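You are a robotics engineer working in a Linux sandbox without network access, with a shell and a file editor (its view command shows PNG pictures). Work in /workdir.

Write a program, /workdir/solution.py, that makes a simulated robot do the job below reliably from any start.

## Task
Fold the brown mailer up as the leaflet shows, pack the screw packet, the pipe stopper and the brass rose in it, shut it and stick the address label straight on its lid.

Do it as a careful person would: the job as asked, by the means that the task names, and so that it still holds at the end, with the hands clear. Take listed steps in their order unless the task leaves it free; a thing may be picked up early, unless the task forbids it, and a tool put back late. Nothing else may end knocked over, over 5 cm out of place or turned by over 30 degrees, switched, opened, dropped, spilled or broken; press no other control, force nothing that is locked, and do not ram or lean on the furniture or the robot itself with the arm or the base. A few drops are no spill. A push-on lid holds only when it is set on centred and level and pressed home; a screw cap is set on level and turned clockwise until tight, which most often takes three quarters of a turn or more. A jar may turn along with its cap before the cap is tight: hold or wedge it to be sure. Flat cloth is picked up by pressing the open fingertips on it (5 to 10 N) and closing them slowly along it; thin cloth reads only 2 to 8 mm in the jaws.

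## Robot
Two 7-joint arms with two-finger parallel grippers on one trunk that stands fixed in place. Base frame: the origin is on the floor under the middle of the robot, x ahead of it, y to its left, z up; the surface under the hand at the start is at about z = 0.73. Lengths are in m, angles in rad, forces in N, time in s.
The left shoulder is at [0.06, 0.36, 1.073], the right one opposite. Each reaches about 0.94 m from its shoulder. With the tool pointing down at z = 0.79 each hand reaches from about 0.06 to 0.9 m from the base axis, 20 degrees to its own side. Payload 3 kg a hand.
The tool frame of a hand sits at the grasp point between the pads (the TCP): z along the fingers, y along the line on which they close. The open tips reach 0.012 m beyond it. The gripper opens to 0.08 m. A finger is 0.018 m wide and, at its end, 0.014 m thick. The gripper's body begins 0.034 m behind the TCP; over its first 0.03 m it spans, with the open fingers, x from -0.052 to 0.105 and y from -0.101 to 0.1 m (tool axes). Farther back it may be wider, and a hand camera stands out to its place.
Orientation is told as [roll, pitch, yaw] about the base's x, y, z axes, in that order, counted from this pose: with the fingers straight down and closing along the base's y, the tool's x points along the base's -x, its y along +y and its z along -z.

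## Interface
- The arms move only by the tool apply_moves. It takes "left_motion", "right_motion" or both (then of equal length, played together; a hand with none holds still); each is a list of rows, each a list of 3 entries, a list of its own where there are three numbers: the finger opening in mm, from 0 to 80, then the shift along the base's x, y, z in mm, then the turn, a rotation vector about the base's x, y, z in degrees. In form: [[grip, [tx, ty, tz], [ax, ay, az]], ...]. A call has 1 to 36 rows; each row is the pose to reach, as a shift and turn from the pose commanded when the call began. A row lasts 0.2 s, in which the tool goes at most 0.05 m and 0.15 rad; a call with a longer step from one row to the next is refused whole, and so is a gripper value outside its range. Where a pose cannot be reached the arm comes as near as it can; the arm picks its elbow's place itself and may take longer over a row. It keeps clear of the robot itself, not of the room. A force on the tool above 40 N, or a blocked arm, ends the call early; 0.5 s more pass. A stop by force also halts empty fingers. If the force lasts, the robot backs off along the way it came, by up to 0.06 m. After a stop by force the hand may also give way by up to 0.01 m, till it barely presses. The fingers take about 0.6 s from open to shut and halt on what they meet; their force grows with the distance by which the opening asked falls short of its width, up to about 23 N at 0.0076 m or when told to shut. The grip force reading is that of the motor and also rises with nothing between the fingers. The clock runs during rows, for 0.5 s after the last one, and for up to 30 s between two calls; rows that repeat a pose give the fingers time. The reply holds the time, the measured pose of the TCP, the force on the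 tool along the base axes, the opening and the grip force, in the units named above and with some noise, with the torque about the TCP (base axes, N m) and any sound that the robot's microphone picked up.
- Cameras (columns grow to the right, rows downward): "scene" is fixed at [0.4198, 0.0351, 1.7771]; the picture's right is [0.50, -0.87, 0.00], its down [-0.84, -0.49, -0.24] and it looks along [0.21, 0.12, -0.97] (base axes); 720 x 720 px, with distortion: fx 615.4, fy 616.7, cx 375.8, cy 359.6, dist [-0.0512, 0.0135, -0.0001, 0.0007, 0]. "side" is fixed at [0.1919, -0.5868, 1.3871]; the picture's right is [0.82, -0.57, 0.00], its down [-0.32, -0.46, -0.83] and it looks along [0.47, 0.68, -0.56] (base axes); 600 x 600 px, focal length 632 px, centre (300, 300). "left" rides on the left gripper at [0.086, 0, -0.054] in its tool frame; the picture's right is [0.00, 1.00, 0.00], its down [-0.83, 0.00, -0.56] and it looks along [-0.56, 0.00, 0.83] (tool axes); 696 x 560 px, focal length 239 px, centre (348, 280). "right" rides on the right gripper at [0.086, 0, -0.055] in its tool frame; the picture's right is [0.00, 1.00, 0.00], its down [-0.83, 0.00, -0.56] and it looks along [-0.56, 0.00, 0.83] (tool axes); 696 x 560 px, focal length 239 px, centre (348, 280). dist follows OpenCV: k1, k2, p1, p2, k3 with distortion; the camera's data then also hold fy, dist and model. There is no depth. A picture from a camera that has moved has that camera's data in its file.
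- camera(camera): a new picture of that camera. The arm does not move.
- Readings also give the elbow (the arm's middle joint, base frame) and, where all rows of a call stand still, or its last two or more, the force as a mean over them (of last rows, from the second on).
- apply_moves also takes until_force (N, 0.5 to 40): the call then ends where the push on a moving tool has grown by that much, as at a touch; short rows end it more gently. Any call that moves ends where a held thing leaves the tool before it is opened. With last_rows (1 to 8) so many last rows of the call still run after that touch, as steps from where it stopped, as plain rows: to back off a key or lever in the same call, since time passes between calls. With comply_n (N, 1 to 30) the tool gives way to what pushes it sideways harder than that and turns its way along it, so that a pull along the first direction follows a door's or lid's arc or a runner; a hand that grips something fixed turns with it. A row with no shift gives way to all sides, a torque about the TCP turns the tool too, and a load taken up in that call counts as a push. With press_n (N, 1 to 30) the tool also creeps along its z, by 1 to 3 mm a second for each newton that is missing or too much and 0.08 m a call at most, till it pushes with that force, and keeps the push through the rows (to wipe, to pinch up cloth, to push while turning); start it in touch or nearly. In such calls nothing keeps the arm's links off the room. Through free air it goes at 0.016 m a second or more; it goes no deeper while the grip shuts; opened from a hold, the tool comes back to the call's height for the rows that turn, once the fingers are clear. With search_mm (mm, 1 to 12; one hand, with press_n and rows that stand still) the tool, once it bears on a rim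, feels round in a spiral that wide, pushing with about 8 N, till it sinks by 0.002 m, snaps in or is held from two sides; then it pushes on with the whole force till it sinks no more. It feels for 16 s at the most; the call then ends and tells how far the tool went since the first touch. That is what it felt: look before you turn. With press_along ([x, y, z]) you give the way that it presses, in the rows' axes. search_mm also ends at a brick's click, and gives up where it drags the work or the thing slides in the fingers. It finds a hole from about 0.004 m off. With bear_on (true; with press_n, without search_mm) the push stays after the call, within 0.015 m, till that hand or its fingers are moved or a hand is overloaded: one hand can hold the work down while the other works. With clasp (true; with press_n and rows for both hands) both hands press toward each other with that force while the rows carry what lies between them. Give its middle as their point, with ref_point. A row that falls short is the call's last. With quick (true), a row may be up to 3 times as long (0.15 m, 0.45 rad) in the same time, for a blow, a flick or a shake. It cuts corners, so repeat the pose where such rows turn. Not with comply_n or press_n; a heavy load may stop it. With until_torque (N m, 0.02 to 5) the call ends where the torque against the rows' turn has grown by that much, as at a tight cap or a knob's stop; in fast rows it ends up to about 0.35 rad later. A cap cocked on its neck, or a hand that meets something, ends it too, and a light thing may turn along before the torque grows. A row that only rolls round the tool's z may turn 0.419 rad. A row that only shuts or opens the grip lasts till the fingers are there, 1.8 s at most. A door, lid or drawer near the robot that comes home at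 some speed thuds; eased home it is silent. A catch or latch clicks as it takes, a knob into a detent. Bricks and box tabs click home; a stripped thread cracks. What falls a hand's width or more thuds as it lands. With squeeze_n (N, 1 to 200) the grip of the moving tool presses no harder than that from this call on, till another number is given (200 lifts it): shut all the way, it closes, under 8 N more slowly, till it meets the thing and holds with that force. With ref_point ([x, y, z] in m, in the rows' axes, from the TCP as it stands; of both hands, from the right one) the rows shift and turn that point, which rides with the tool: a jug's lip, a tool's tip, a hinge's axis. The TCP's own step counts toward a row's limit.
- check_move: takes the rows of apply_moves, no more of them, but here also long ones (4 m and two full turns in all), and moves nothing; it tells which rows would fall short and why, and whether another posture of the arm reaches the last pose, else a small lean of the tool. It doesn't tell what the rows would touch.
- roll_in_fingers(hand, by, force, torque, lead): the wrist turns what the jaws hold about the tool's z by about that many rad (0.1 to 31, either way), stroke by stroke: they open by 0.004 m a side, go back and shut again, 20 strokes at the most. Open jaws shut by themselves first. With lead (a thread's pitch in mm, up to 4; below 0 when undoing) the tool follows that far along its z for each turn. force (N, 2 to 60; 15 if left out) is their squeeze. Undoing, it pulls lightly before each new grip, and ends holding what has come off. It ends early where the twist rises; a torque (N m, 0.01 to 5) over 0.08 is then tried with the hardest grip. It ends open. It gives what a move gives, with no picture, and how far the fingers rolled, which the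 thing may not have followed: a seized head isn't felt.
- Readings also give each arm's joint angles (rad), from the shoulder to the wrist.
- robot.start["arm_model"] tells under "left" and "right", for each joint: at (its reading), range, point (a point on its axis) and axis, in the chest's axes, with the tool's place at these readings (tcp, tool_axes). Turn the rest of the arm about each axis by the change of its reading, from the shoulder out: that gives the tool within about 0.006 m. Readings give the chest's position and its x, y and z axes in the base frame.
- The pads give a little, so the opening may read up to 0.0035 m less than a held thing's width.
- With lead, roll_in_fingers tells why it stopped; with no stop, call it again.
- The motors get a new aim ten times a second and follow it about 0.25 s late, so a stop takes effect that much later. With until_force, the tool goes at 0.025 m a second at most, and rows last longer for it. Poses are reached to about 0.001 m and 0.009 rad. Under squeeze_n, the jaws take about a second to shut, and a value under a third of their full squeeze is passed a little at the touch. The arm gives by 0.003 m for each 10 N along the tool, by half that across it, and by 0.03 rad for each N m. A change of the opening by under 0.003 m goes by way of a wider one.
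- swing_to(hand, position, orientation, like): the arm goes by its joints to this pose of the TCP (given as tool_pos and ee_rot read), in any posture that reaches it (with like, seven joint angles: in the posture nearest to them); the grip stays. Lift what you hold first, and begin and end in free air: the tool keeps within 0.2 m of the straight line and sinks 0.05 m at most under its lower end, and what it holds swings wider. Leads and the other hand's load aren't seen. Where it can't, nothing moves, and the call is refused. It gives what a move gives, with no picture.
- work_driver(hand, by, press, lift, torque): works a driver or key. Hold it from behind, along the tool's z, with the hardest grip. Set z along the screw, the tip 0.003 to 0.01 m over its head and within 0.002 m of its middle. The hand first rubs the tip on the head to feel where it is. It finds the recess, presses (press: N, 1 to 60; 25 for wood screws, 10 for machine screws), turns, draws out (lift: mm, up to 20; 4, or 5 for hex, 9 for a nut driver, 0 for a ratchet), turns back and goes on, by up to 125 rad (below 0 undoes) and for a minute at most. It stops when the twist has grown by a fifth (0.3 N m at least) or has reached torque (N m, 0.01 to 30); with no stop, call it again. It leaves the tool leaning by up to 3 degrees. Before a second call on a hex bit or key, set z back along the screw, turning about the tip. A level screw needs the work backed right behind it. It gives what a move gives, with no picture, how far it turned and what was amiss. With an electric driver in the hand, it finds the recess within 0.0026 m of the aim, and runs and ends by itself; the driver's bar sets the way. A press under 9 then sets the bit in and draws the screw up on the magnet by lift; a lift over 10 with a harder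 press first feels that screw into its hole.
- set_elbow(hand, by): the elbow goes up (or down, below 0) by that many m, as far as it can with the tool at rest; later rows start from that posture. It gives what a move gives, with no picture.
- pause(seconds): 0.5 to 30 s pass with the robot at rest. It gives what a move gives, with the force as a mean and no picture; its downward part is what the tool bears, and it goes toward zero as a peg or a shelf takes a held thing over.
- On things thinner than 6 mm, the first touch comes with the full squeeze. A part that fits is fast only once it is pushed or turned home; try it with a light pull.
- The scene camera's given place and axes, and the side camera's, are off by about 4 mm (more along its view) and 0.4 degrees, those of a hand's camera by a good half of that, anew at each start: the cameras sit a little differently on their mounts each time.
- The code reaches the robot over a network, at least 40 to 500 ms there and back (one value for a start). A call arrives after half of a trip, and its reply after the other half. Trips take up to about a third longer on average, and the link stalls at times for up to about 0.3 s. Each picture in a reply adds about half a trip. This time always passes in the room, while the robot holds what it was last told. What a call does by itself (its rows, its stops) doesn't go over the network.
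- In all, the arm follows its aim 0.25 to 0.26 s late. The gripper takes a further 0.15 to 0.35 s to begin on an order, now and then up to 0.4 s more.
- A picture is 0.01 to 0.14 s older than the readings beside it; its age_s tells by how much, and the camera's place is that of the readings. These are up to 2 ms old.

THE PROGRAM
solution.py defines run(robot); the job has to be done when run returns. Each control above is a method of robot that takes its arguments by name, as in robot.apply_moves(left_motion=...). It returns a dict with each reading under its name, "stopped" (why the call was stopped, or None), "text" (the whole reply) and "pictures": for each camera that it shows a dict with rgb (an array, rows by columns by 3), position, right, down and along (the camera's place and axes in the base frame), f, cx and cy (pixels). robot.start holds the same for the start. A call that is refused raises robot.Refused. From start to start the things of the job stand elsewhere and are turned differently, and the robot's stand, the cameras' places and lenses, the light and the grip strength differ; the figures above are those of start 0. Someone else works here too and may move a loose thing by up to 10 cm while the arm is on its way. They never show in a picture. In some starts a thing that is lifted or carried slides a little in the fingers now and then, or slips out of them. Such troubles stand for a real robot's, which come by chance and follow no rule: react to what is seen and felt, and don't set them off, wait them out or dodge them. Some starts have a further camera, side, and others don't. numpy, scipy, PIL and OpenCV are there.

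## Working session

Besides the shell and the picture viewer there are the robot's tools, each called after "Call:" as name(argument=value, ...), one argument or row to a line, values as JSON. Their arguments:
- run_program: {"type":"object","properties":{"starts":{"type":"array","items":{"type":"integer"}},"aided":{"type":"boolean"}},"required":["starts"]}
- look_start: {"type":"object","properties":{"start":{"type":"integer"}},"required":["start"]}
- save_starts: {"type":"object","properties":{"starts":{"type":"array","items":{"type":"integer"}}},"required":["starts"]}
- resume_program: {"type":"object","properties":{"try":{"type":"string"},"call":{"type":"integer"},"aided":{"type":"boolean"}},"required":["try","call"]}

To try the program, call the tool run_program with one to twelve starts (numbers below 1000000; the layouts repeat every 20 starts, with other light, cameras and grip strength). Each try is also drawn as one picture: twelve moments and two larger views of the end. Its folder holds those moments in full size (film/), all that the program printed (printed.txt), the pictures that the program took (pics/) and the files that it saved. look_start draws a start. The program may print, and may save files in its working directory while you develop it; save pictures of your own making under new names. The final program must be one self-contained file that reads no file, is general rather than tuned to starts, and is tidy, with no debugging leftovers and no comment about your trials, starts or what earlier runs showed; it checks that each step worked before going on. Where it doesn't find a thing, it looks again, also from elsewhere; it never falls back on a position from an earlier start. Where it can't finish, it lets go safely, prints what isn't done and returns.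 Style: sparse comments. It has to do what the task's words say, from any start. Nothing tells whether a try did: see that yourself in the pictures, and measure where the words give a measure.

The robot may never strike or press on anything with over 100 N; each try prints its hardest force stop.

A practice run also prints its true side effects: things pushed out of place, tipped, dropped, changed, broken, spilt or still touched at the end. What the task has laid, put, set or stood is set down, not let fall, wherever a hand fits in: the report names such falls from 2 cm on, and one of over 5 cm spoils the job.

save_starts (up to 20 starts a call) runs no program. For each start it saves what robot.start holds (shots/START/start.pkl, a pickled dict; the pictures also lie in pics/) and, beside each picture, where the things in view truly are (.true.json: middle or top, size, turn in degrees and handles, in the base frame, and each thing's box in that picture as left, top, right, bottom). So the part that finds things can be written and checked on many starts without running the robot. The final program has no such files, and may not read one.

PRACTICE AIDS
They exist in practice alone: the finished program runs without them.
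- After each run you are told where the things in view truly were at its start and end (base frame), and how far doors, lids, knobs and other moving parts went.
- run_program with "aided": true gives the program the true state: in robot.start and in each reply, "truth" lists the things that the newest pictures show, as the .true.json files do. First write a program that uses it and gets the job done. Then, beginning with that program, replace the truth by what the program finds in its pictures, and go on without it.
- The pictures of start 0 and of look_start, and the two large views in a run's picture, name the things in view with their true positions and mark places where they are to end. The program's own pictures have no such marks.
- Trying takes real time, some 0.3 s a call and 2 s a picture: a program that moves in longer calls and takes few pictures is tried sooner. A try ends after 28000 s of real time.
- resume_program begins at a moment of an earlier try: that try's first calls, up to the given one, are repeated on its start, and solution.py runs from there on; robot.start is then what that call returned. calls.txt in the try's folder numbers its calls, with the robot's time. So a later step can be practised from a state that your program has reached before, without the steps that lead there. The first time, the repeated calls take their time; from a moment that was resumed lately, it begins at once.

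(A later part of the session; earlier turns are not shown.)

Call:
resume_program(
  try="025_start7",
  call=77,
  aided=true,
)

```text
start 7: the program ran to its end; ended at 124 s after 5 calls; force stops 1, the hardest at 40 N; side effects: parcel left inner is still touched; picture: runs/026_start7/film.png
truly, at the start (base frame, m): brown mailer middle [0.488, -0.04, 0.743], turned -90.0 degrees; screw packet middle [0.705, 0.31, 0.75], turned 72.0 degrees; brown mailer inside top [0.492, -0.04, 0.745], turned -90.0 degrees; pipe stopper middle [0.501, 0.304, 0.75], turned 102.0 degrees; brass rose middle [0.595, 0.252, 0.75], turned -63.0 degrees; address label middle [0.543, -0.34, 0.817], turned -90.0 degrees; label feeder middle [0.604, -0.34, 0.779], turned -90.0 degrees; brown mailer right back ear middle [0.568, -0.147, 0.743], turned to 0.0 degrees (shut 90.0, open 0.0); brown mailer right lid wing middle [0.649, -0.138, 0.743], turned to 0.0 degrees (shut 90.0, open 0.0); brown mailer right inner wall middle [0.488, -0.223, 0.743], turned to -0.0 degrees (shut 90.0, open 0.0); brown mailer right wall top middle [0.488, -0.191, 0.743], turned to -0.0 degrees (shut 90.0, open 0.0); brown mailer right outer wall middle [0.488, -0.158, 0.743], turned to 0.0 degrees (shut 90.0, open 0.0); brown mailer back wall middle [0.569, -0.04, 0.743], turned to -0.0 degrees (shut 90.0, open 0.0); brown mailer lid middle [0.648, -0.04, 0.743], turned to -0.0 degrees (shut 90.0, open 0.0); brown mailer left inner wall middle [0.488, 0.143, 0.743], turned to -0.0 degrees (shut 90.0, open 0.0); teal job board middle [0.563, -0.04, 0.736], turned -90.0 degrees
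truly, at the end (base frame, m): brown mailer middle [0.45, -0.042, 0.743], turned -90.0 degrees; screw packet middle [0.705, 0.31, 0.75], turned 72.0 degrees; brown mailer inside top [0.454, -0.042, 0.745], turned -90.0 degrees; brass rose middle [0.595, 0.252, 0.75], turned -63.0 degrees; address label middle [0.543, -0.34, 0.817], turned -90.0 degrees; brown mailer left inner wall middle [0.451, 0.141, 0.743], turned to 0.7 degrees (shut 90.0, open 0.0); brown mailer left wall top middle [0.451, 0.109, 0.744], turned to -0.8 degrees (shut 90.0, open 0.0); brown mailer tuck flap middle [0.685, -0.043, 0.767], turned to 1.2 degrees (shut 90.0, open 0.0); brown mailer left outer wall middle [0.451, 0.076, 0.744], turned to 0.1 degrees (shut 90.0, open 0.0); brown mailer left front ear middle [0.392, 0.066, 0.771], turned to -0.7 degrees (shut 90.0, open 0.0); brown mailer left back ear middle [0.53, 0.065, 0.745], turned to 0.1 degrees (shut 90.0, open 0.0); brown mailer lid middle [0.61, -0.042, 0.755], turned to 4.7 degrees (shut 90.0, open 0.0); brown mailer left lid wing middle [0.61, 0.056, 0.755], turned to 0.4 degrees (shut 90.0, open 0.0); teal job board middle [0.563, -0.04, 0.736], turned -90.0 degrees; brown mailer right lid wing middle [0.61, -0.141, 0.755], turned to 0.2 degrees (shut 90.0, open 0.0); leaflet middle [0.881, -0.084, 0.863], turned -89.0 degrees
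truly, parts that move: brown mailer right back ear turns from 90 (shut) to 0 (open) degrees: 0 at the start, 0 to 0 on the way, 0 at the end; brown mailer right lid wing turns from 90 (shut) to 0 (open) degrees: 0 at the start, 0 to 0.2 on the way, 0.2 at the end; brown mailer right inner wall turns from 90 (shut) to 0 (open) degrees: -0 at the start, -0 to -0 on the way, -0 at the end; brown mailer right wall top turns from 90 (shut) to 0 (open) degrees: -0 at the start, -0 to -0 on the way, -0 at the end; brown mailer right outer wall turns from 90 (shut) to 0 (open) degrees: 0 at the start, 0 to 0.1 on the way, 0 at the end; brown mailer back wall turns from 90 (shut) to 0 (open) degrees: -0 at the start, -0 to 3.7 on the way, 3.7 at the end; brown mailer lid turns from 90 (shut) to 0 (open) degrees: -0 at the start, -0 to 20.1 on the way, 4.7 at the end; brown mailer left inner wall turns from 90 (shut) to 0 (open) degrees: -0 at the start, -0 to 1 on the way, 0.7 at the end
ABORT t=123.5 | l at [0.9, 172.4, 5.7] c [0.8, 172.4, 5.5] F [0.5, -0.1, 0.6] w 70.3 | r at [275.7, 21.3, 1.0] c [275.6, 21.4, 0.9] F [0.4, -0.5, 0.2] w 0.2 STOP row 2 (left hand): the force on the tool passed its limit at 40 N (the readings
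   T: lbe=0 lfe=-1 liw=1 llw=0 low=0 lwt=-1 l=5 rlw=0 tf=1 box [0.0, 0.0, 2.0] yaw 0.0 tilt 0
```

```bash
cd /workdir && ls && cat dev/base.py dev/lib2.py dev/e2.py
```

```text
dev
pics
runs
shots
solution.py
start0
import math, pickle
import numpy as np, cv2
from scipy.spatial.transform import Rotation as Rot, Slerp

DOWN = np.diag([-1.0, 1.0, -1.0])
X, Y, Z = np.eye(3)
TIP = 12.0
def rot(axis, deg):
    a = np.asarray(axis, float)
    return Rot.from_rotvec(a / np.linalg.norm(a) * math.radians(deg)).as_matrix()
def ori(yaw=0, du=0, dv=0):
    """wrist leans du degrees toward +u and dv toward +v"""
    return rot(X, -dv) @ rot(Y, du) @ rot(Z, yaw) @ DOWN
def V(*a): return np.array(a, float)

class Abort(Exception): pass
def run(robot):
    try: main(robot)
    except Abort: pass

class Arms:
    """poses are of the fingertips' middle, mm, in the mailer's frame"""
    def __init__(self, robot):
        self.r = robot
        self.last = robot.start
        self.O, self.F = np.zeros(3), np.eye(3)
        self.p, self.R, self.g = {}, {}, {}
        for h in ("left", "right"):
            self.sync(h)
            self.g[h] = min(80, self.last[h + "_gripper_width"] * 1000)
    def frame(self, x, y, yaw):
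        self.O, self.F = V(x, y, 742), rot(Z, yaw)
    def base(self, h):
        return np.array(self.last[h + "_tool_pos"]) * 1000, Rot.from_euler("xyz", self.last[h + "_ee_rot"]).as_matrix() @ DOWN
    def loc(self, p, R):
        return self.F.T @ (p + R[:, 2] * TIP - self.O), self.F.T @ R
    def at(self, h): return self.loc(*self.base(h))
    def cmd(self, h): return self.loc(self.p[h], self.R[h])
    def force(self, h): return self.F.T @ np.array(self.last[h + "_contact_force"])
    def sync(self, h, give=False):
        self.p[h], self.R[h] = self.base(h)
        if give:
            f = np.array(self.last[h + "_contact_force"]); z = self.R[h][:, 2]
            self.p[h] = self.p[h] - 0.15 * f - 0.15 * z * (f @ z)
    def rows(self, h, pts, step, turn):
        out = []
        p0, R0 = self.cmd(h); g0 = self.g[h]
        for w in pts:
            p, R, g = (tuple(w) + (None, None))[:3] if isinstance(w, tuple) else (w, None, None)
            p = p0 if p is None else np.array(p, float); R = R0 if R is None else R; g = g0 if g is None else g
            out.append((p0, R0, p, R, g)); p0, R0, g0 = p, R, g
        return out
    def go(self, left=None, right=None, step=40, turn=8, hold=0, **kw):
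        tg = {h: (t if isinstance(t, list) else [t]) for h, t in (("left", left), ("right", right)) if t is not None}
        m = max(len(t) for t in tg.values())
        seg = {h: self.rows(h, t + [(None,)] * (m - len(t)), step, turn) for h, t in tg.items()}
        path = {h: [] for h in tg}
        for k in range(m):
            n = max(max(1, math.ceil(np.linalg.norm(s[k][2] - s[k][0]) / step - 1e-6), math.ceil(Rot.from_matrix(s[k][3] @ s[k][1].T).magnitude() / math.radians(turn) - 1e-6)) for s in seg.values())
            for h, s in seg.items():
                p0, R0, p, R, g = s[k]
                rv = Rot.from_matrix(R @ R0.T).as_rotvec()
                for i in range(1, n + 1):
                    Ri = self.F @ Rot.from_rotvec(rv * i / n).as_matrix() @ R0
                    path[h].append((self.O + self.F @ (p0 + (p - p0) * i / n) - Ri[:, 2] * TIP, Ri, g))
        for h in path: path[h] += [path[h][-1]] * hold
        N = len(next(iter(path.values())))
        if "press_along" in kw: kw["press_along"] = list(self.F @ np.array(kw["press_along"], float))
        for a in range(0, N, 36):
            rows = {h + "_motion": [[float(g), (p - self.p[h]).tolist(), Rot.from_matrix(R @ self.R[h].T).as_rotvec(degrees=True).tolist()] for p, R, g in P[a:a + 36]] for h, P in path.items()}
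            self.last = self.r.apply_moves(**rows, **kw)
            for h, P in path.items():
                self.p[h], self.R[h], self.g[h] = P[a:a + 36][-1]
            if self.last["stopped"] or "press_n" in kw:
                for h in (("left", "right") if self.last["stopped"] else path):
                    R = self.R[h]
                    self.sync(h, True)
                    if Rot.from_matrix(R @ self.R[h].T).magnitude() < 0.04: self.R[h] = R
            if self.last["stopped"]:
                if "until_force" not in kw or "passed its limit" in self.last["stopped"]:
                    self.show("ABORT"); self.truth("side", "scene"); raise Abort
                break
            if "out of reach" in self.last["text"]:
                self.show("ABORT"); self.truth("side", "scene"); raise Abort
        return self.last
    def show(self, tag, *hs):
        s = f"{tag} t={self.last['clock']}"
        for h in hs or ("left", "right"):
            s += f" | {h[0]} at {np.round(self.at(h)[0],1).tolist()} c {np.round(self.cmd(h)[0],1).tolist()} F {np.round(self.force(h),1).tolist()} w {self.last[h+'_gripper_width']*1000:.1f}"
        if self.last["stopped"]: s += " STOP " + str(self.last["stopped"])[11:90]
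        extra = [l for l in self.last["text"].split("\n") if not l.startswith(("clock", "left_", "right_", "chest", "left joints", "right joints", "stop"))]
        print(s, *extra)
    def truth(self, *cams):
        T = {}
        for c in cams:
            for t in self.r.camera(camera=c).get("truth", []): T[t["name"]] = t
        if not cams: T = {t["name"]: t for t in self.last.get("truth", [])}
        s = " ".join("".join(w[0] for w in n.split()[2:]) + f"={t['now']:.0f}" for n, t in sorted(T.items()) if "now" in t)
        m = T.get("brown mailer")
        if m: s += f" box {np.round(self.F.T @ (np.array(m['centre']) * 1000 - self.O)).tolist()} yaw {m['yaw']+90} tilt {m['tilt']}"
        print("   T:", s)
        return T
    def true_frame(self, T=None):
        T = T or {t["name"]: t for t in self.r.start["truth"]}
        m = T["brown mailer"]
        self.frame(m["centre"][0] * 1000, m["centre"][1] * 1000, m["yaw"] + 90)
def trim(A, h, F, n=3):
    for _ in range(n):
        d = (A.force(h) - F) * V(0.25, 0.25, 0.36)
        A.go(**{h: (A.cmd(h)[0] + d,)}, step=3, hold=2)
def mom(A, h): print("    M", np.round(A.F.T @ np.array(A.last[h + "_moment"]), 2).tolist(), "gf", A.last[h + "_grip_force"])
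def cs(a): return math.cos(math.radians(a)), math.sin(math.radians(a))
def find(A, *cams):
    T = A.truth(*cams); A.true_frame(T); return T
def press(A, h, p, R, g=70, F=26):
    A.go(**{h: [(V(p[0], p[1], 9), R, g)]}, step=30, hold=1)
    A.go(**{h: (V(p[0], p[1], 2),)}, step=1.5, hold=2)
    trim(A, h, V(0, 0, F), 1)
def release(A, h, *to):
    A.go(**{h: [(A.at(h)[0] + V(0, 0, 3),), (A.at(h)[0] + V(0, 0, 15),), *to]}, step=30)
def pry(A, h, edge, inward, half, R, length, zs, hold, N=9):
    p = edge - inward * (half + 2)
    A.go(**{h: [(p + V(0, 0, 30), R, 0), (p + V(0, 0, 4),)]})
    A.go(**{h: (p + V(0, 0, -1.5),)}, step=0.7, until_force=2)
    p = A.at(h)[0] + V(0, 0, 0.2)
    hold()
    A.go(**{h: [(p,)] * 8 + [(p + inward * (length - math.sqrt(length ** 2 - z * z)) + V(0, 0, z),) for z in zs]}, press_n=N, press_along=inward + V(0, 0, -.25)); A.show("pry")
    return p
def main(robot):
    A = Arms(robot); A.frame(450, -42, 0)
    v = 20; RS = ori(-90, 0, 15)
    release(A, "left")
    A.go(right=[(V(275, v, 100), ori(0), 0), (V(273, v, 3),)])
    press(A, "left", V(3, 172), RS, 70, 32)
    A.go(right=[(V(271, v, 3),)] * 6 + [(V(271 - 204 + math.sqrt(205.6 ** 2 - (z + 25) ** 2), v, 3 + z),) for z in (1, 3, 6, 10, 15, 21, 28, 36, 45, 55, 65, 75, 85, 95)], press_n=5, press_along=[-1, 0, 0]); A.show("lift2"); T = A.truth("right", "left")
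    if T['brown mailer lid']['now'] < 8: return
    def end(a, R=206):
        c, s = cs(a)
        return (V(51.4 + R * c + 1.5 * s + 9, v, 1.5 + R * s - 22),)
    A.go(right=[end(a) for a in range(40, 91, 5)], step=20, hold=1); A.show("90"); A.truth("right", "left")
    A.go(right=[(V(30, v, 180), ori(0, 12)), (V(10, v, 150), ori(0, 25))], step=15, hold=1); A.show("110"); A.truth("side", "left")
    for z in (80, 55, 44, 36):
        A.go(right=[(V(8, v, z),)], step=12, hold=2); A.show("down", "right"); A.truth("left")
    A.truth("side")
    A.go(right=[(V(8, v, 110),), (V(40, v, 180),), (V(110, v, 230),)], step=15, hold=2); A.truth("left", "side")
```

```bash
cd /workdir && cat dev/model.py && cat dev/ortho.py && cat dev/p.sh && cat dev/mont.py && ls runs shots/0 shots/0/pics && cat shots/0/pics/000_scene.true.json | head -150
```

```text
import sys, math, numpy as np, cv2
sys.path.insert(0, '/workdir/dev')
from base import rot, ori, V, X, Y, Z
def sym(h): return h + [(u, -v) for u, v in h[::-1]]
def mir(P, su, sv): return [(u * su, v * sv) for u, v in P]
EAR = [(54.5, 85), (108, 85), (108, 107), (92, 132), (54.5, 132)]
WING = [(113, 77), (203, 77), (186, 128), (156, 128), (142, 120), (132, 112), (123, 103), (117, 92)]
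PAN = {"floor": (None, None, None, sym([(-51.4, 88.2), (51.4, 88.2)])),
       "front": ("floor", (-51.4, 0), Y, sym([(-110.5, 85), (-51.4, 85)])),
       "back": ("floor", (51.4, 0), -Y, sym([(51.4, 85), (110.3, 85)])),
       "lid": ("back", (110.3, 0), -Y, sym([(110.3, 77), (210, 77)])),
       "tuck": ("lid", (210, 0), -Y, sym([(210, 73), (241, 73), (256, 66), (262.5, 51)]))}
for n, s in (("L", 1), ("R", -1)):
    PAN["fear" + n] = ("front", (0, 85 * s), X * s, mir(EAR, -1, s))
    PAN["bear" + n] = ("back", (0, 85 * s), X * s, mir(EAR, 1, s))
    PAN["wing" + n] = ("lid", (0, 77 * s), X * s, mir(WING, 1, s))
    PAN["outer" + n] = ("floor", (0, 88.2 * s), X * s, mir([(-53, 88.2), (53, 88.2), (53, 147.2), (-53, 147.2)], 1, s))
    PAN["top" + n] = ("outer" + n, (0, 147.2 * s), X * s, mir([(-48.5, 147.2), (48.5, 147.2), (48.5, 154), (-48.5, 154)], 1, s))
    PAN["inner" + n] = ("top" + n, (0, 154 * s), X * s, mir([(-48.5, 154), (48.5, 154), (45.5, 209.5), (-45.5, 209.5)], 1, s))
def frames(a):
    T = {}
    for n, (par, h, ax, P) in PAN.items():
        if par is None: T[n] = (np.eye(3), np.zeros(3)); continue
        R0, t0 = T[par]; R = rot(ax, a.get(n, 0)); h = V(*h, 1.5)
        T[n] = (R0 @ R, t0 + R0 @ (h - R @ h))
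    return T
def fill(P, d=2.5):
    P = np.array(P, np.float32); out = []
    for a, b in zip(P, np.roll(P, -1, 0)):
        out += list(np.linspace(a, b, int(np.linalg.norm(b - a) / 1.5) + 2))
    for u in np.arange(P[:, 0].min(), P[:, 0].max(), d):
        for v in np.arange(P[:, 1].min(), P[:, 1].max(), d):
            if cv2.pointPolygonTest(P, (float(u), float(v)), False) > 0: out.append((u, v))
    return np.c_[np.array(out), np.full(len(out), 1.5)]
PTS = {n: fill(p[3]) for n, p in PAN.items()}
from scipy.spatial import ConvexHull
def hull(*levels):
    return np.array([(x, y, -h) for h, x0, x1, y0, y1 in levels for x in (x0, x1) for y in (y0, y1)], float)
def hand(g):
    H = {}
    for n, s in (("f+", 1), ("f-", -1)):
        H[n + "tip"] = hull((0, -9, 9, s * g / 2, s * (g / 2 + 14)), (20, -9, 9, s * g / 2, s * (g / 2 + 15)))
        H[n + "up"] = hull((16, -9, 9, s * (g / 2 + 2), s * (g / 2 + 14.5)), (46, -10.5, 10.5, s * (g / 2 + 2), s * (g / 2 + 26)))
    H["body"] = np.r_[hull((46, -17, 17, -101, 101), (105, -21, 21, -101, 101)), hull((80, -31, 31, -35, 35), (112, -31, 31, -35, 35))]
    H["block"] = hull((57, -52, -30, -15, 15), (95, -52, -30, -15, 15))
    H["cam"] = hull((54, 75, 113, -15, 15), (92, 75, 113, -15, 15))
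    H["strut"] = hull((70, 80, 95, -6, 6), (115, 25, 40, -6, 6))
    c = np.radians(np.arange(0, 360, 30))
    H["wrist"] = np.array([(r * math.cos(t), r * math.sin(t), -h) for t in c for r, h in ((44, 112), (52, 200), (50, 280))])
    return H
_H = {}
def hulls(g):
    g = round(g)
    if g not in _H: _H[g] = {n: (P, ConvexHull(P).equations) for n, P in hand(g).items()}
    return _H[g]
def check(p, R, g, a, lim=6, extra=None):
    T = frames(a); out = []
    W = {n: PTS[n] @ T[n][0].T + T[n][1] for n in PAN}
    W.update(extra or {})
    for hn, (P, E) in hulls(g).items():
        z = (P @ R.T + p)[:, 2].min()
        if z < lim: out.append((z, hn, "board"))
        for n, Q in W.items():
            d = (((Q - p) @ R) @ E[:, :3].T + E[:, 3]).max(1).min() - 1.5
            if d < lim: out.append((d, hn, n))
    return " ".join(f"{h}/{n}:{d:.1f}" for d, h, n in sorted(out))
def cloud(p, R, g):
    rng = np.random.default_rng(0); out = []
    for P, E in hulls(g).values():
        i = ConvexHull(P).simplices; w = rng.dirichlet([.5] * 3, (len(i), 40))
        out.append(np.einsum('tkw,twd->tkd', w, P[i]).reshape(-1, 3))
    return np.concatenate(out) @ R.T + p
import json,numpy as np,cv2
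def load(f):
    p=json.load(open(f.replace('.png','.json')))
    p={k:(np.array(v) if isinstance(v,list) else v) for k,v in p.items()}
    p['rgb']=cv2.imread(f)[:,:,::-1].copy(); return p
def project(p,P):
    d=np.asarray(P,float)-p['position']; z=d@p['along']; x=d@p['right']/z; y=d@p['down']/z
    if 'dist' in p:
        k1,k2,p1,p2,k3=p['dist']; r=x*x+y*y; s=1+k1*r+k2*r*r+k3*r**3
        x,y=x*s+2*p1*x*y+p2*(r+2*x*x),y*s+p1*(r+2*y*y)+2*p2*x*y
    return np.stack([p['cx']+p['f']*x,p['cy']+p.get('fy',p['f'])*y],-1)
def ortho(p,c,z,u0,u1,v0,v1,res,off=-0.5):
    u=np.arange(u1,u0,-res); v=np.arange(v1,v0,-res)
    U,V=np.meshgrid(u,v,indexing='ij')
    q=project(p,np.stack([c[0]+U,c[1]+V,U*0+z],-1)).astype(np.float32)+off
    return cv2.remap(p['rgb'],q[...,0],q[...,1],cv2.INTER_CUBIC)
def grid(im,u0,u1,v0,v1,res,step=0.01):
    im=im.copy(); o=im.copy()
    for u in np.arange(np.ceil(u0/step),u1/step)*step:
        y=int(round((u1-u)/res)); cv2.line(o,(0,y),(im.shape[1],y),(255,255,255),1); cv2.putText(im,f'{u*1000:.0f}',(0,y+4),0,0.4,(255,255,0)); cv2.putText(o,f'{u*1000:.0f}',(0,y+4),0,0.4,(255,255,0))
    for v in np.arange(np.ceil(v0/step),v1/step)*step:
        x=int(round((v1-v)/res)); cv2.line(o,(x,12),(x,im.shape[0]),(255,255,255),1); cv2.putText(im,f'{v*1000:.0f}',(x-10,10),0,0.35,(255,255,0)); cv2.putText(o,f'{v*1000:.0f}',(x-10,10),0,0.35,(255,255,0))
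    return cv2.addWeighted(im,0.75,o,0.25,0)
#!/bin/bash
d=$(ls -d /workdir/runs/* | tail -1); echo $d; sed -E 's/ [a-z]+=-?0\b//g' $d/printed.txt | cut -c1-${1:-220}
import sys
from PIL import Image, ImageDraw
def mont(files,out,cols=3,w=None):
    ims=[Image.open(f).convert('RGB') for f in files]
    if w: ims=[i.resize((w,int(i.height*w/i.width))) for i in ims]
    W=max(i.width for i in ims);H=max(i.height for i in ims)
    M=Image.new('RGB',(W*min(cols,len(ims)),H*((len(ims)+cols-1)//cols)))
    for k,(i,f) in enumerate(zip(ims,files)):
        ImageDraw.Draw(i).text((4,4),f.split('/')[-1],fill=(255,255,0))
        M.paste(i,((k%cols)*W,(k//cols)*H))
    M.save(out)
if __name__=='__main__':
    mont(sys.argv[4:],sys.argv[1],int(sys.argv[2]),int(sys.argv[3]) or None)
runs:
002_start7
003_start7
004_start7
005_start7
006_start7
007_start7
008_start7
009_start7
010_start7
011_start14
012_start14
013_start7
014_start7
015_start7
016_start7
017_start7
018_start7
019_start7
020_start7
021_start7
022_start7
023_start7
024_start7
025_start7
026_start7

shots/0:
pics
start.pkl

shots/0/pics:
000_left.json
000_left.png
000_left.true.json
000_right.json
000_right.png
000_right.true.json
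000_scene.json
000_scene.png
000_scene.true.json
000_side.json
000_side.png
000_side.true.json
{"time_s": 0.0, "things": [{"name": "brown mailer", "centre": [0.585, -0.014, 0.743], "size": [0.176, 0.103, 0.003], "yaw": -90.0, "tilt": 0, "foot_top_z": [0.742, 0.745], "box": [387, 393, 511, 501]}, {"name": "screw packet", "centre": [0.663, 0.37, 0.75], "size": [0.052, 0.034, 0.017], "yaw": 72.0, "tilt": 0, "foot_top_z": [0.742, 0.759], "box": [262, 278, 297, 313]}, {"name": "brown mailer inside", "top": [0.589, -0.014, 0.745], "size": [0.132, 0.076], "yaw": -90.0}, {"name": "pipe stopper", "centre": [0.655, 0.289, 0.75], "size": [0.042, 0.042, 0.017], "yaw": -81.0, "tilt": 0, "foot_top_z": [0.742, 0.759], "box": [304, 310, 329, 334]}, {"name": "brass rose", "centre": [0.762, 0.161, 0.75], "size": [0.046, 0.046, 0.017], "yaw": -32.0, "tilt": 0, "foot_top_z": [0.742, 0.759], "box": [398, 293, 424, 320]}, {"name": "address label", "centre": [0.639, -0.314, 0.817], "size": [0.08, 0.044, 0.0], "yaw": -90.0, "tilt": 0, "foot_top_z": [0.817, 0.818]}, {"name": "brown mailer left inner wall", "centre": [0.585, 0.169, 0.743], "handles": [[0.585, 0.191, 0.743]], "moves": "turns", "axis": [1.0, 0.0, 0.0], "pivot": [0.585, 0.141, 0.743], "now": -0.0, "shut_open": [90.0, 0.0], "box": [327, 360, 384, 424]}, {"name": "brown mailer right back ear", "centre": [0.664, -0.121, 0.743], "handles": [[0.66, -0.138, 0.743]], "moves": "turns", "axis": [-1.0, 0.0, 0.0], "pivot": [0.666, -0.099, 0.743], "now": 0.0, "shut_open": [90.0, 0.0], "box": [510, 416, 544, 452]}, {"name": "brown mailer right outer wall", "centre": [0.584, -0.132, 0.743], "moves": "turns", "axis": [-1.0, 0.0, 0.0], "pivot": [0.585, -0.102, 0.743], "now": 0.0, "shut_open": [90.0, 0.0], "box": [481, 446, 523, 520]}, {"name": "brown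 mailer right wall top", "centre": [0.584, -0.164, 0.743], "moves": "turns", "axis": [-1.0, 0.0, 0.0], "pivot": [0.584, -0.161, 0.743], "now": -0.0, "shut_open": [90.0, 0.0]}, {"name": "brown mailer left wall top", "centre": [0.585, 0.137, 0.743], "moves": "turns", "axis": [1.0, 0.0, 0.0], "pivot": [0.585, 0.134, 0.743], "now": -0.0, "shut_open": [90.0, 0.0], "box": [355, 374, 387, 425]}, {"name": "brown mailer right inner wall", "centre": [0.584, -0.196, 0.743], "handles": [[0.584, -0.218, 0.743]], "moves": "turns", "axis": [-1.0, 0.0, 0.0], "pivot": [0.584, -0.168, 0.743], "now": -0.0, "shut_open": [90.0, 0.0]}, {"name": "brown mailer right lid wing", "centre": [0.745, -0.113, 0.743], "handles": [[0.755, -0.133, 0.743]], "moves": "turns", "axis": [-1.0, 0.0, 0.0], "pivot": [0.743, -0.091, 0.743], "now": 0.0, "shut_open": [90.0, 0.0], "box": [522, 402, 542, 414]}, {"name": "brown mailer right front ear", "centre": [0.505, -0.121, 0.743], "handles": [[0.509, -0.138, 0.743]], "moves": "turns", "axis": [-1.0, 0.0, 0.0], "pivot": [0.503, -0.098, 0.743], "now": -0.0, "shut_open": [90.0, 0.0], "box": [463, 501, 502, 537]}, {"name": "label feeder", "centre": [0.7, -0.314, 0.779], "size": [0.12, 0.118, 0.075], "yaw": -90.0, "tilt": 0, "foot_top_z": [0.742, 0.817]}, {"name": "brown mailer back wall", "centre": [0.666, -0.014, 0.743], "moves": "turns", "axis": [0.0, -1.0, 0.0], "pivot": [0.636, -0.014, 0.743], "now": -0.0, "shut_open": [90.0, 0.0], "box": [420, 364, 525, 445]}]}
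```

View /workdir/start0/pics/000_scene.png

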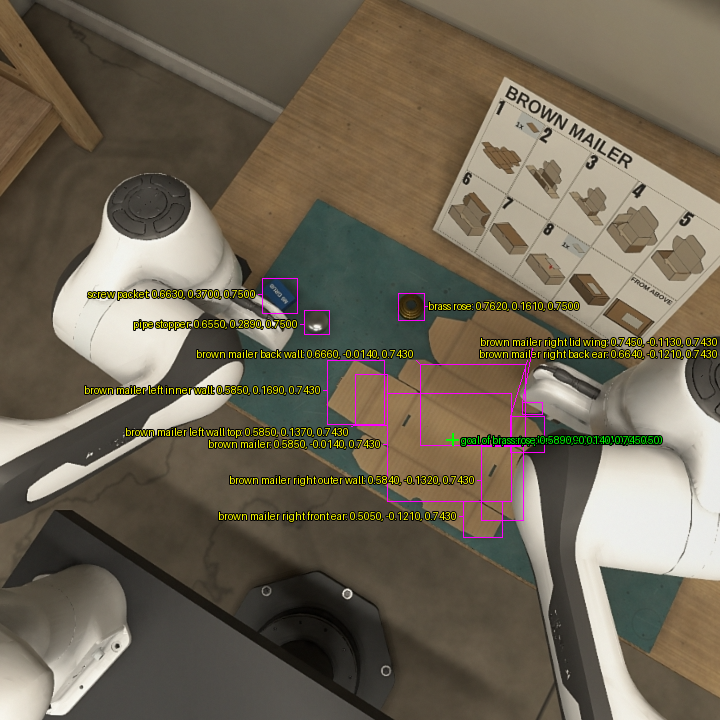

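View /workdir/start0/pics/000_side.png

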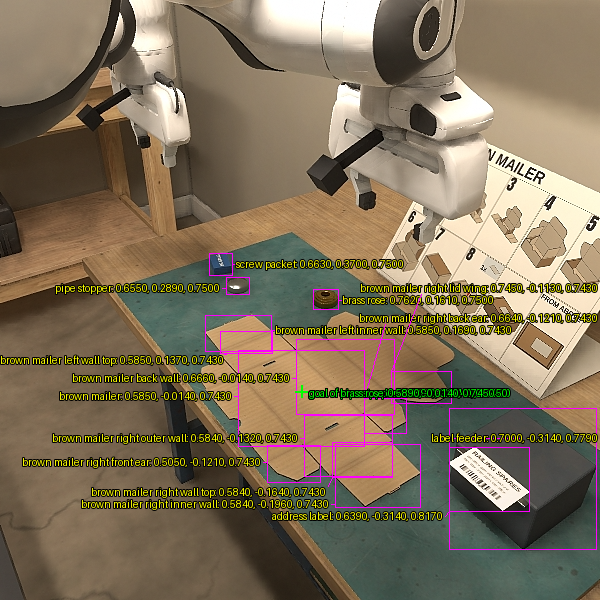

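```bash
cd /workdir && ls runs/025_start7 runs/026_start7 && cat runs/025_start7/printed.txt | cut -c1-250; cat runs/026_start7/printed.txt | cut -c1-250; tail -20 runs/025_start7/calls.txt | cut -c1-200; ls dev; cat dev/e1.py
```

```text
runs/025_start7:
calls.txt
film
film.png
pics
printed.txt
solution.py

runs/026_start7:
calls.txt
film
film.png
pics
printed.txt
solution.py
140 t=71.7 | r at [-30.1, -28.1, 35.5] c [-30.4, -28.0, 34.1] F [-0.6, 0.6, 4.4] w 0.0
   T: bw=0 fw=134 lbe=0 lfe=-0 liw=1 low=-0 lwt=-0 rfe=-0 row=0 rwt=-0 box [3.0, -1.0, 1.0] yaw 0.0 tilt 0
press t=73.5 | r at [-25.2, -28.0, 30.0] c [-27.4, -28.0, 23.1] F [-0.2, -2.8, 17.0] w 0.0
   T: bw=0 fw=142 lbe=0 lfe=-8 liw=1 low=-0 lwt=-0 rfe=-8 row=0 rwt=-0 box [3.0, -1.0, 1.0] yaw 0.0 tilt 0
   T: fw=76 lbe=0 lfe=-1 liw=1 llw=0 low=0 lwt=-1 rfe=-1 row=0 rwt=-0 box [2.0, 0.0, 2.0] yaw 0.0 tilt 0
pry t=94.9 | l at [3.2, 172.4, 5.1] c [2.2, 172.0, -6.5] F [-4.3, -0.2, 28.3] w 70.0 | r at [222.9, 19.3, 130.8] c [222.8, 19.2, 130.9] F [0.9, 0.8, -0.4] w 0.0
   T: lbe=0 lfe=-1 liw=1 llw=0 low=-0 lwt=-0 l=20 rlw=0 tf=5 box [-1.0, 0.0, 2.0] yaw -1.0 tilt 0
   T: lbe=0 lfe=-1 liw=1 llw=0 low=-0 lwt=-1 l=4 rlw=0 tf=1 box [0.0, 0.0, 2.0] yaw -1.0 tilt 0
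lift2 t=103.0 | l at [0.8, 172.5, 5.0] c [-0.8, 172.1, -6.5] F [-5.1, -0.3, 29.2] w 70.0 | r at [234.5, 20.1, 118.3] c [234.6, 20.1, 118.4] F [-0.9, -0.2, -0.4] w 0.0
   T: lbe=0 lfe=-1 liw=1 llw=0 low=-0 lwt=-1 l=4 rlw=0 tf=1 box [0.0, 0.0, 2.0] yaw -1.0 tilt 0
90 t=106.4 | l at [1.2, 172.5, 5.0] c [-0.8, 172.1, -6.5] F [-2.5, -0.3, 29.4] w 70.0 | r at [62.1, 21.8, 189.2] c [61.9, 20.0, 189.5] F [-0.5, 0.5, -0.2] w 0.0
   T: bw=4 fw=76 lbe=0 lfe=-1 liw=1 llw=0 low=-0 lwt=-1 l=4 box [1.0, 0.0, 2.0] yaw -1.0 tilt 0
110 t=108.8 | l at [1.5, 172.6, 5.0] c [-0.8, 172.1, -6.5] F [-3.3, -1.2, 28.7] w 70.0 | r at [9.7, 20.7, 150.6] c [10.0, 20.0, 150.0] F [0.2, -0.1, -1.4] w 0.0
   T: bw=4 fw=76 lbe=0 lfe=-1 liw=1 llw=0 low=-0 lwt=-1 rfe=-1 box [1.0, 0.0, 2.0] yaw 0.0 tilt 0
down t=111.5 | r at [7.8, 19.6, 80.5] c [8.0, 20.0, 80.0] F [-0.0, 0.3, 0.1] w 0.0
   T: bw=4 fw=76 lbe=0 lfe=-1 liw=1 low=-0 lwt=-1 rfe=-1 row=0 box [2.0, 0.0, 2.0] yaw 0.0 tilt 0
down t=113.3 | r at [8.0, 20.2, 55.3] c [8.0, 20.0, 55.0] F [1.0, 0.0, 0.1] w 0.0
   T: bw=4 fw=76 lbe=0 lfe=-1 liw=1 low=-0 lwt=-1 rfe=-1 row=0 box [2.0, 0.0, 2.0] yaw 0.0 tilt 0
down t=114.7 | r at [7.3, 19.6, 43.9] c [8.0, 20.0, 44.0] F [0.1, 0.5, 1.0] w 0.0
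   T: bw=4 fw=76 lbe=0 lfe=-1 liw=1 low=-0 lwt=-1 rfe=-1 row=0 box [2.0, 0.0, 2.0] yaw 0.0 tilt 0
   T: bw=4 fw=76 lbe=0 lfe=-1 liw=1 low=-0 lwt=-1 rfe=-1 row=0 box [2.0, 0.0, 2.0] yaw 0.0 tilt 0
   T: bw=4 fw=76 lbe=0 lfe=-1 liw=1 llw=0 low=-0 lwt=-1 l=4 box [2.0, 0.0, 2.0] yaw 0.0 tilt 0
ABORT t=123.5 | l at [0.9, 172.4, 5.7] c [0.8, 172.4, 5.5] F [0.5, -0.1, 0.6] w 70.3 | r at [275.7, 21.3, 1.0] c [275.6, 21.4, 0.9] F [0.4, -0.5, 0.2] w 0.2 STOP row 2 (left hand): the force on the tool passed its limit at 40 N (the readings
   T: lbe=0 lfe=-1 liw=1 llw=0 low=0 lwt=-1 l=5 rlw=0 tf=1 box [0.0, 0.0, 2.0] yaw 0.0 tilt 0
58 98.1 s camera
59 103.0 s apply_moves
60 103.1 s camera
61 103.3 s camera
62 106.4 s apply_moves
63 106.6 s camera
64 106.8 s camera
65 108.8 s apply_moves
66 109.0 s camera
67 109.2 s camera
68 111.5 s apply_moves
69 111.6 s camera
70 113.3 s apply_moves
71 113.4 s camera
72 114.7 s apply_moves
73 114.8 s camera
74 115.0 s camera
75 119.3 s apply_moves
76 119.5 s camera
77 119.7 s camera
a.png
b.png
base.py
e1.py
e2.py
e3.py
geo.py
lib2.py
m0.png
m1.png
model.py
mont.py
ortho.py
p.sh
summ.py
def run(robot):
    A = Arms(robot)
    T = {t["name"]: t for t in robot.start["truth"]}
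    c = np.array(T["brown mailer"]["centre"])
    print(c)
    r = A.go(right=(c + [0.0, -0.35, 0.3], DOWN, 80), left=(c + [0.0, 0.35, 0.3], DOWN, 80))
    print(r["text"]); print(r.keys(), r["pictures"].keys())
    robot.camera(camera="scene")
    robot.camera(camera="side")
    # camera straight down over the blank
    R = rot(Y, 34.2) @ DOWN
    for off in ([0.03, 0, 0.15], [-0.04, -0.10, 0.06], [0.08, -0.07, 0.06], [0.12, 0.0, 0.07]):
        r = A.go(right=(c + off, R, 80))
        print(r["text"])
        robot.camera(camera="right")
    A.go(right=(c + [0.0, 0, 0.3], DOWN, 80))
    R = rot(Y, -20) @ DOWN
    for off in ([0.24, -0.06, 0.16], [0.24, 0.08, 0.16], [0.21, 0.08, 0.09], [0.21, -0.06, 0.09]):
        r = A.go(right=(c + off, R, 80))
        print(r["text"])
        robot.camera(camera="right")
```

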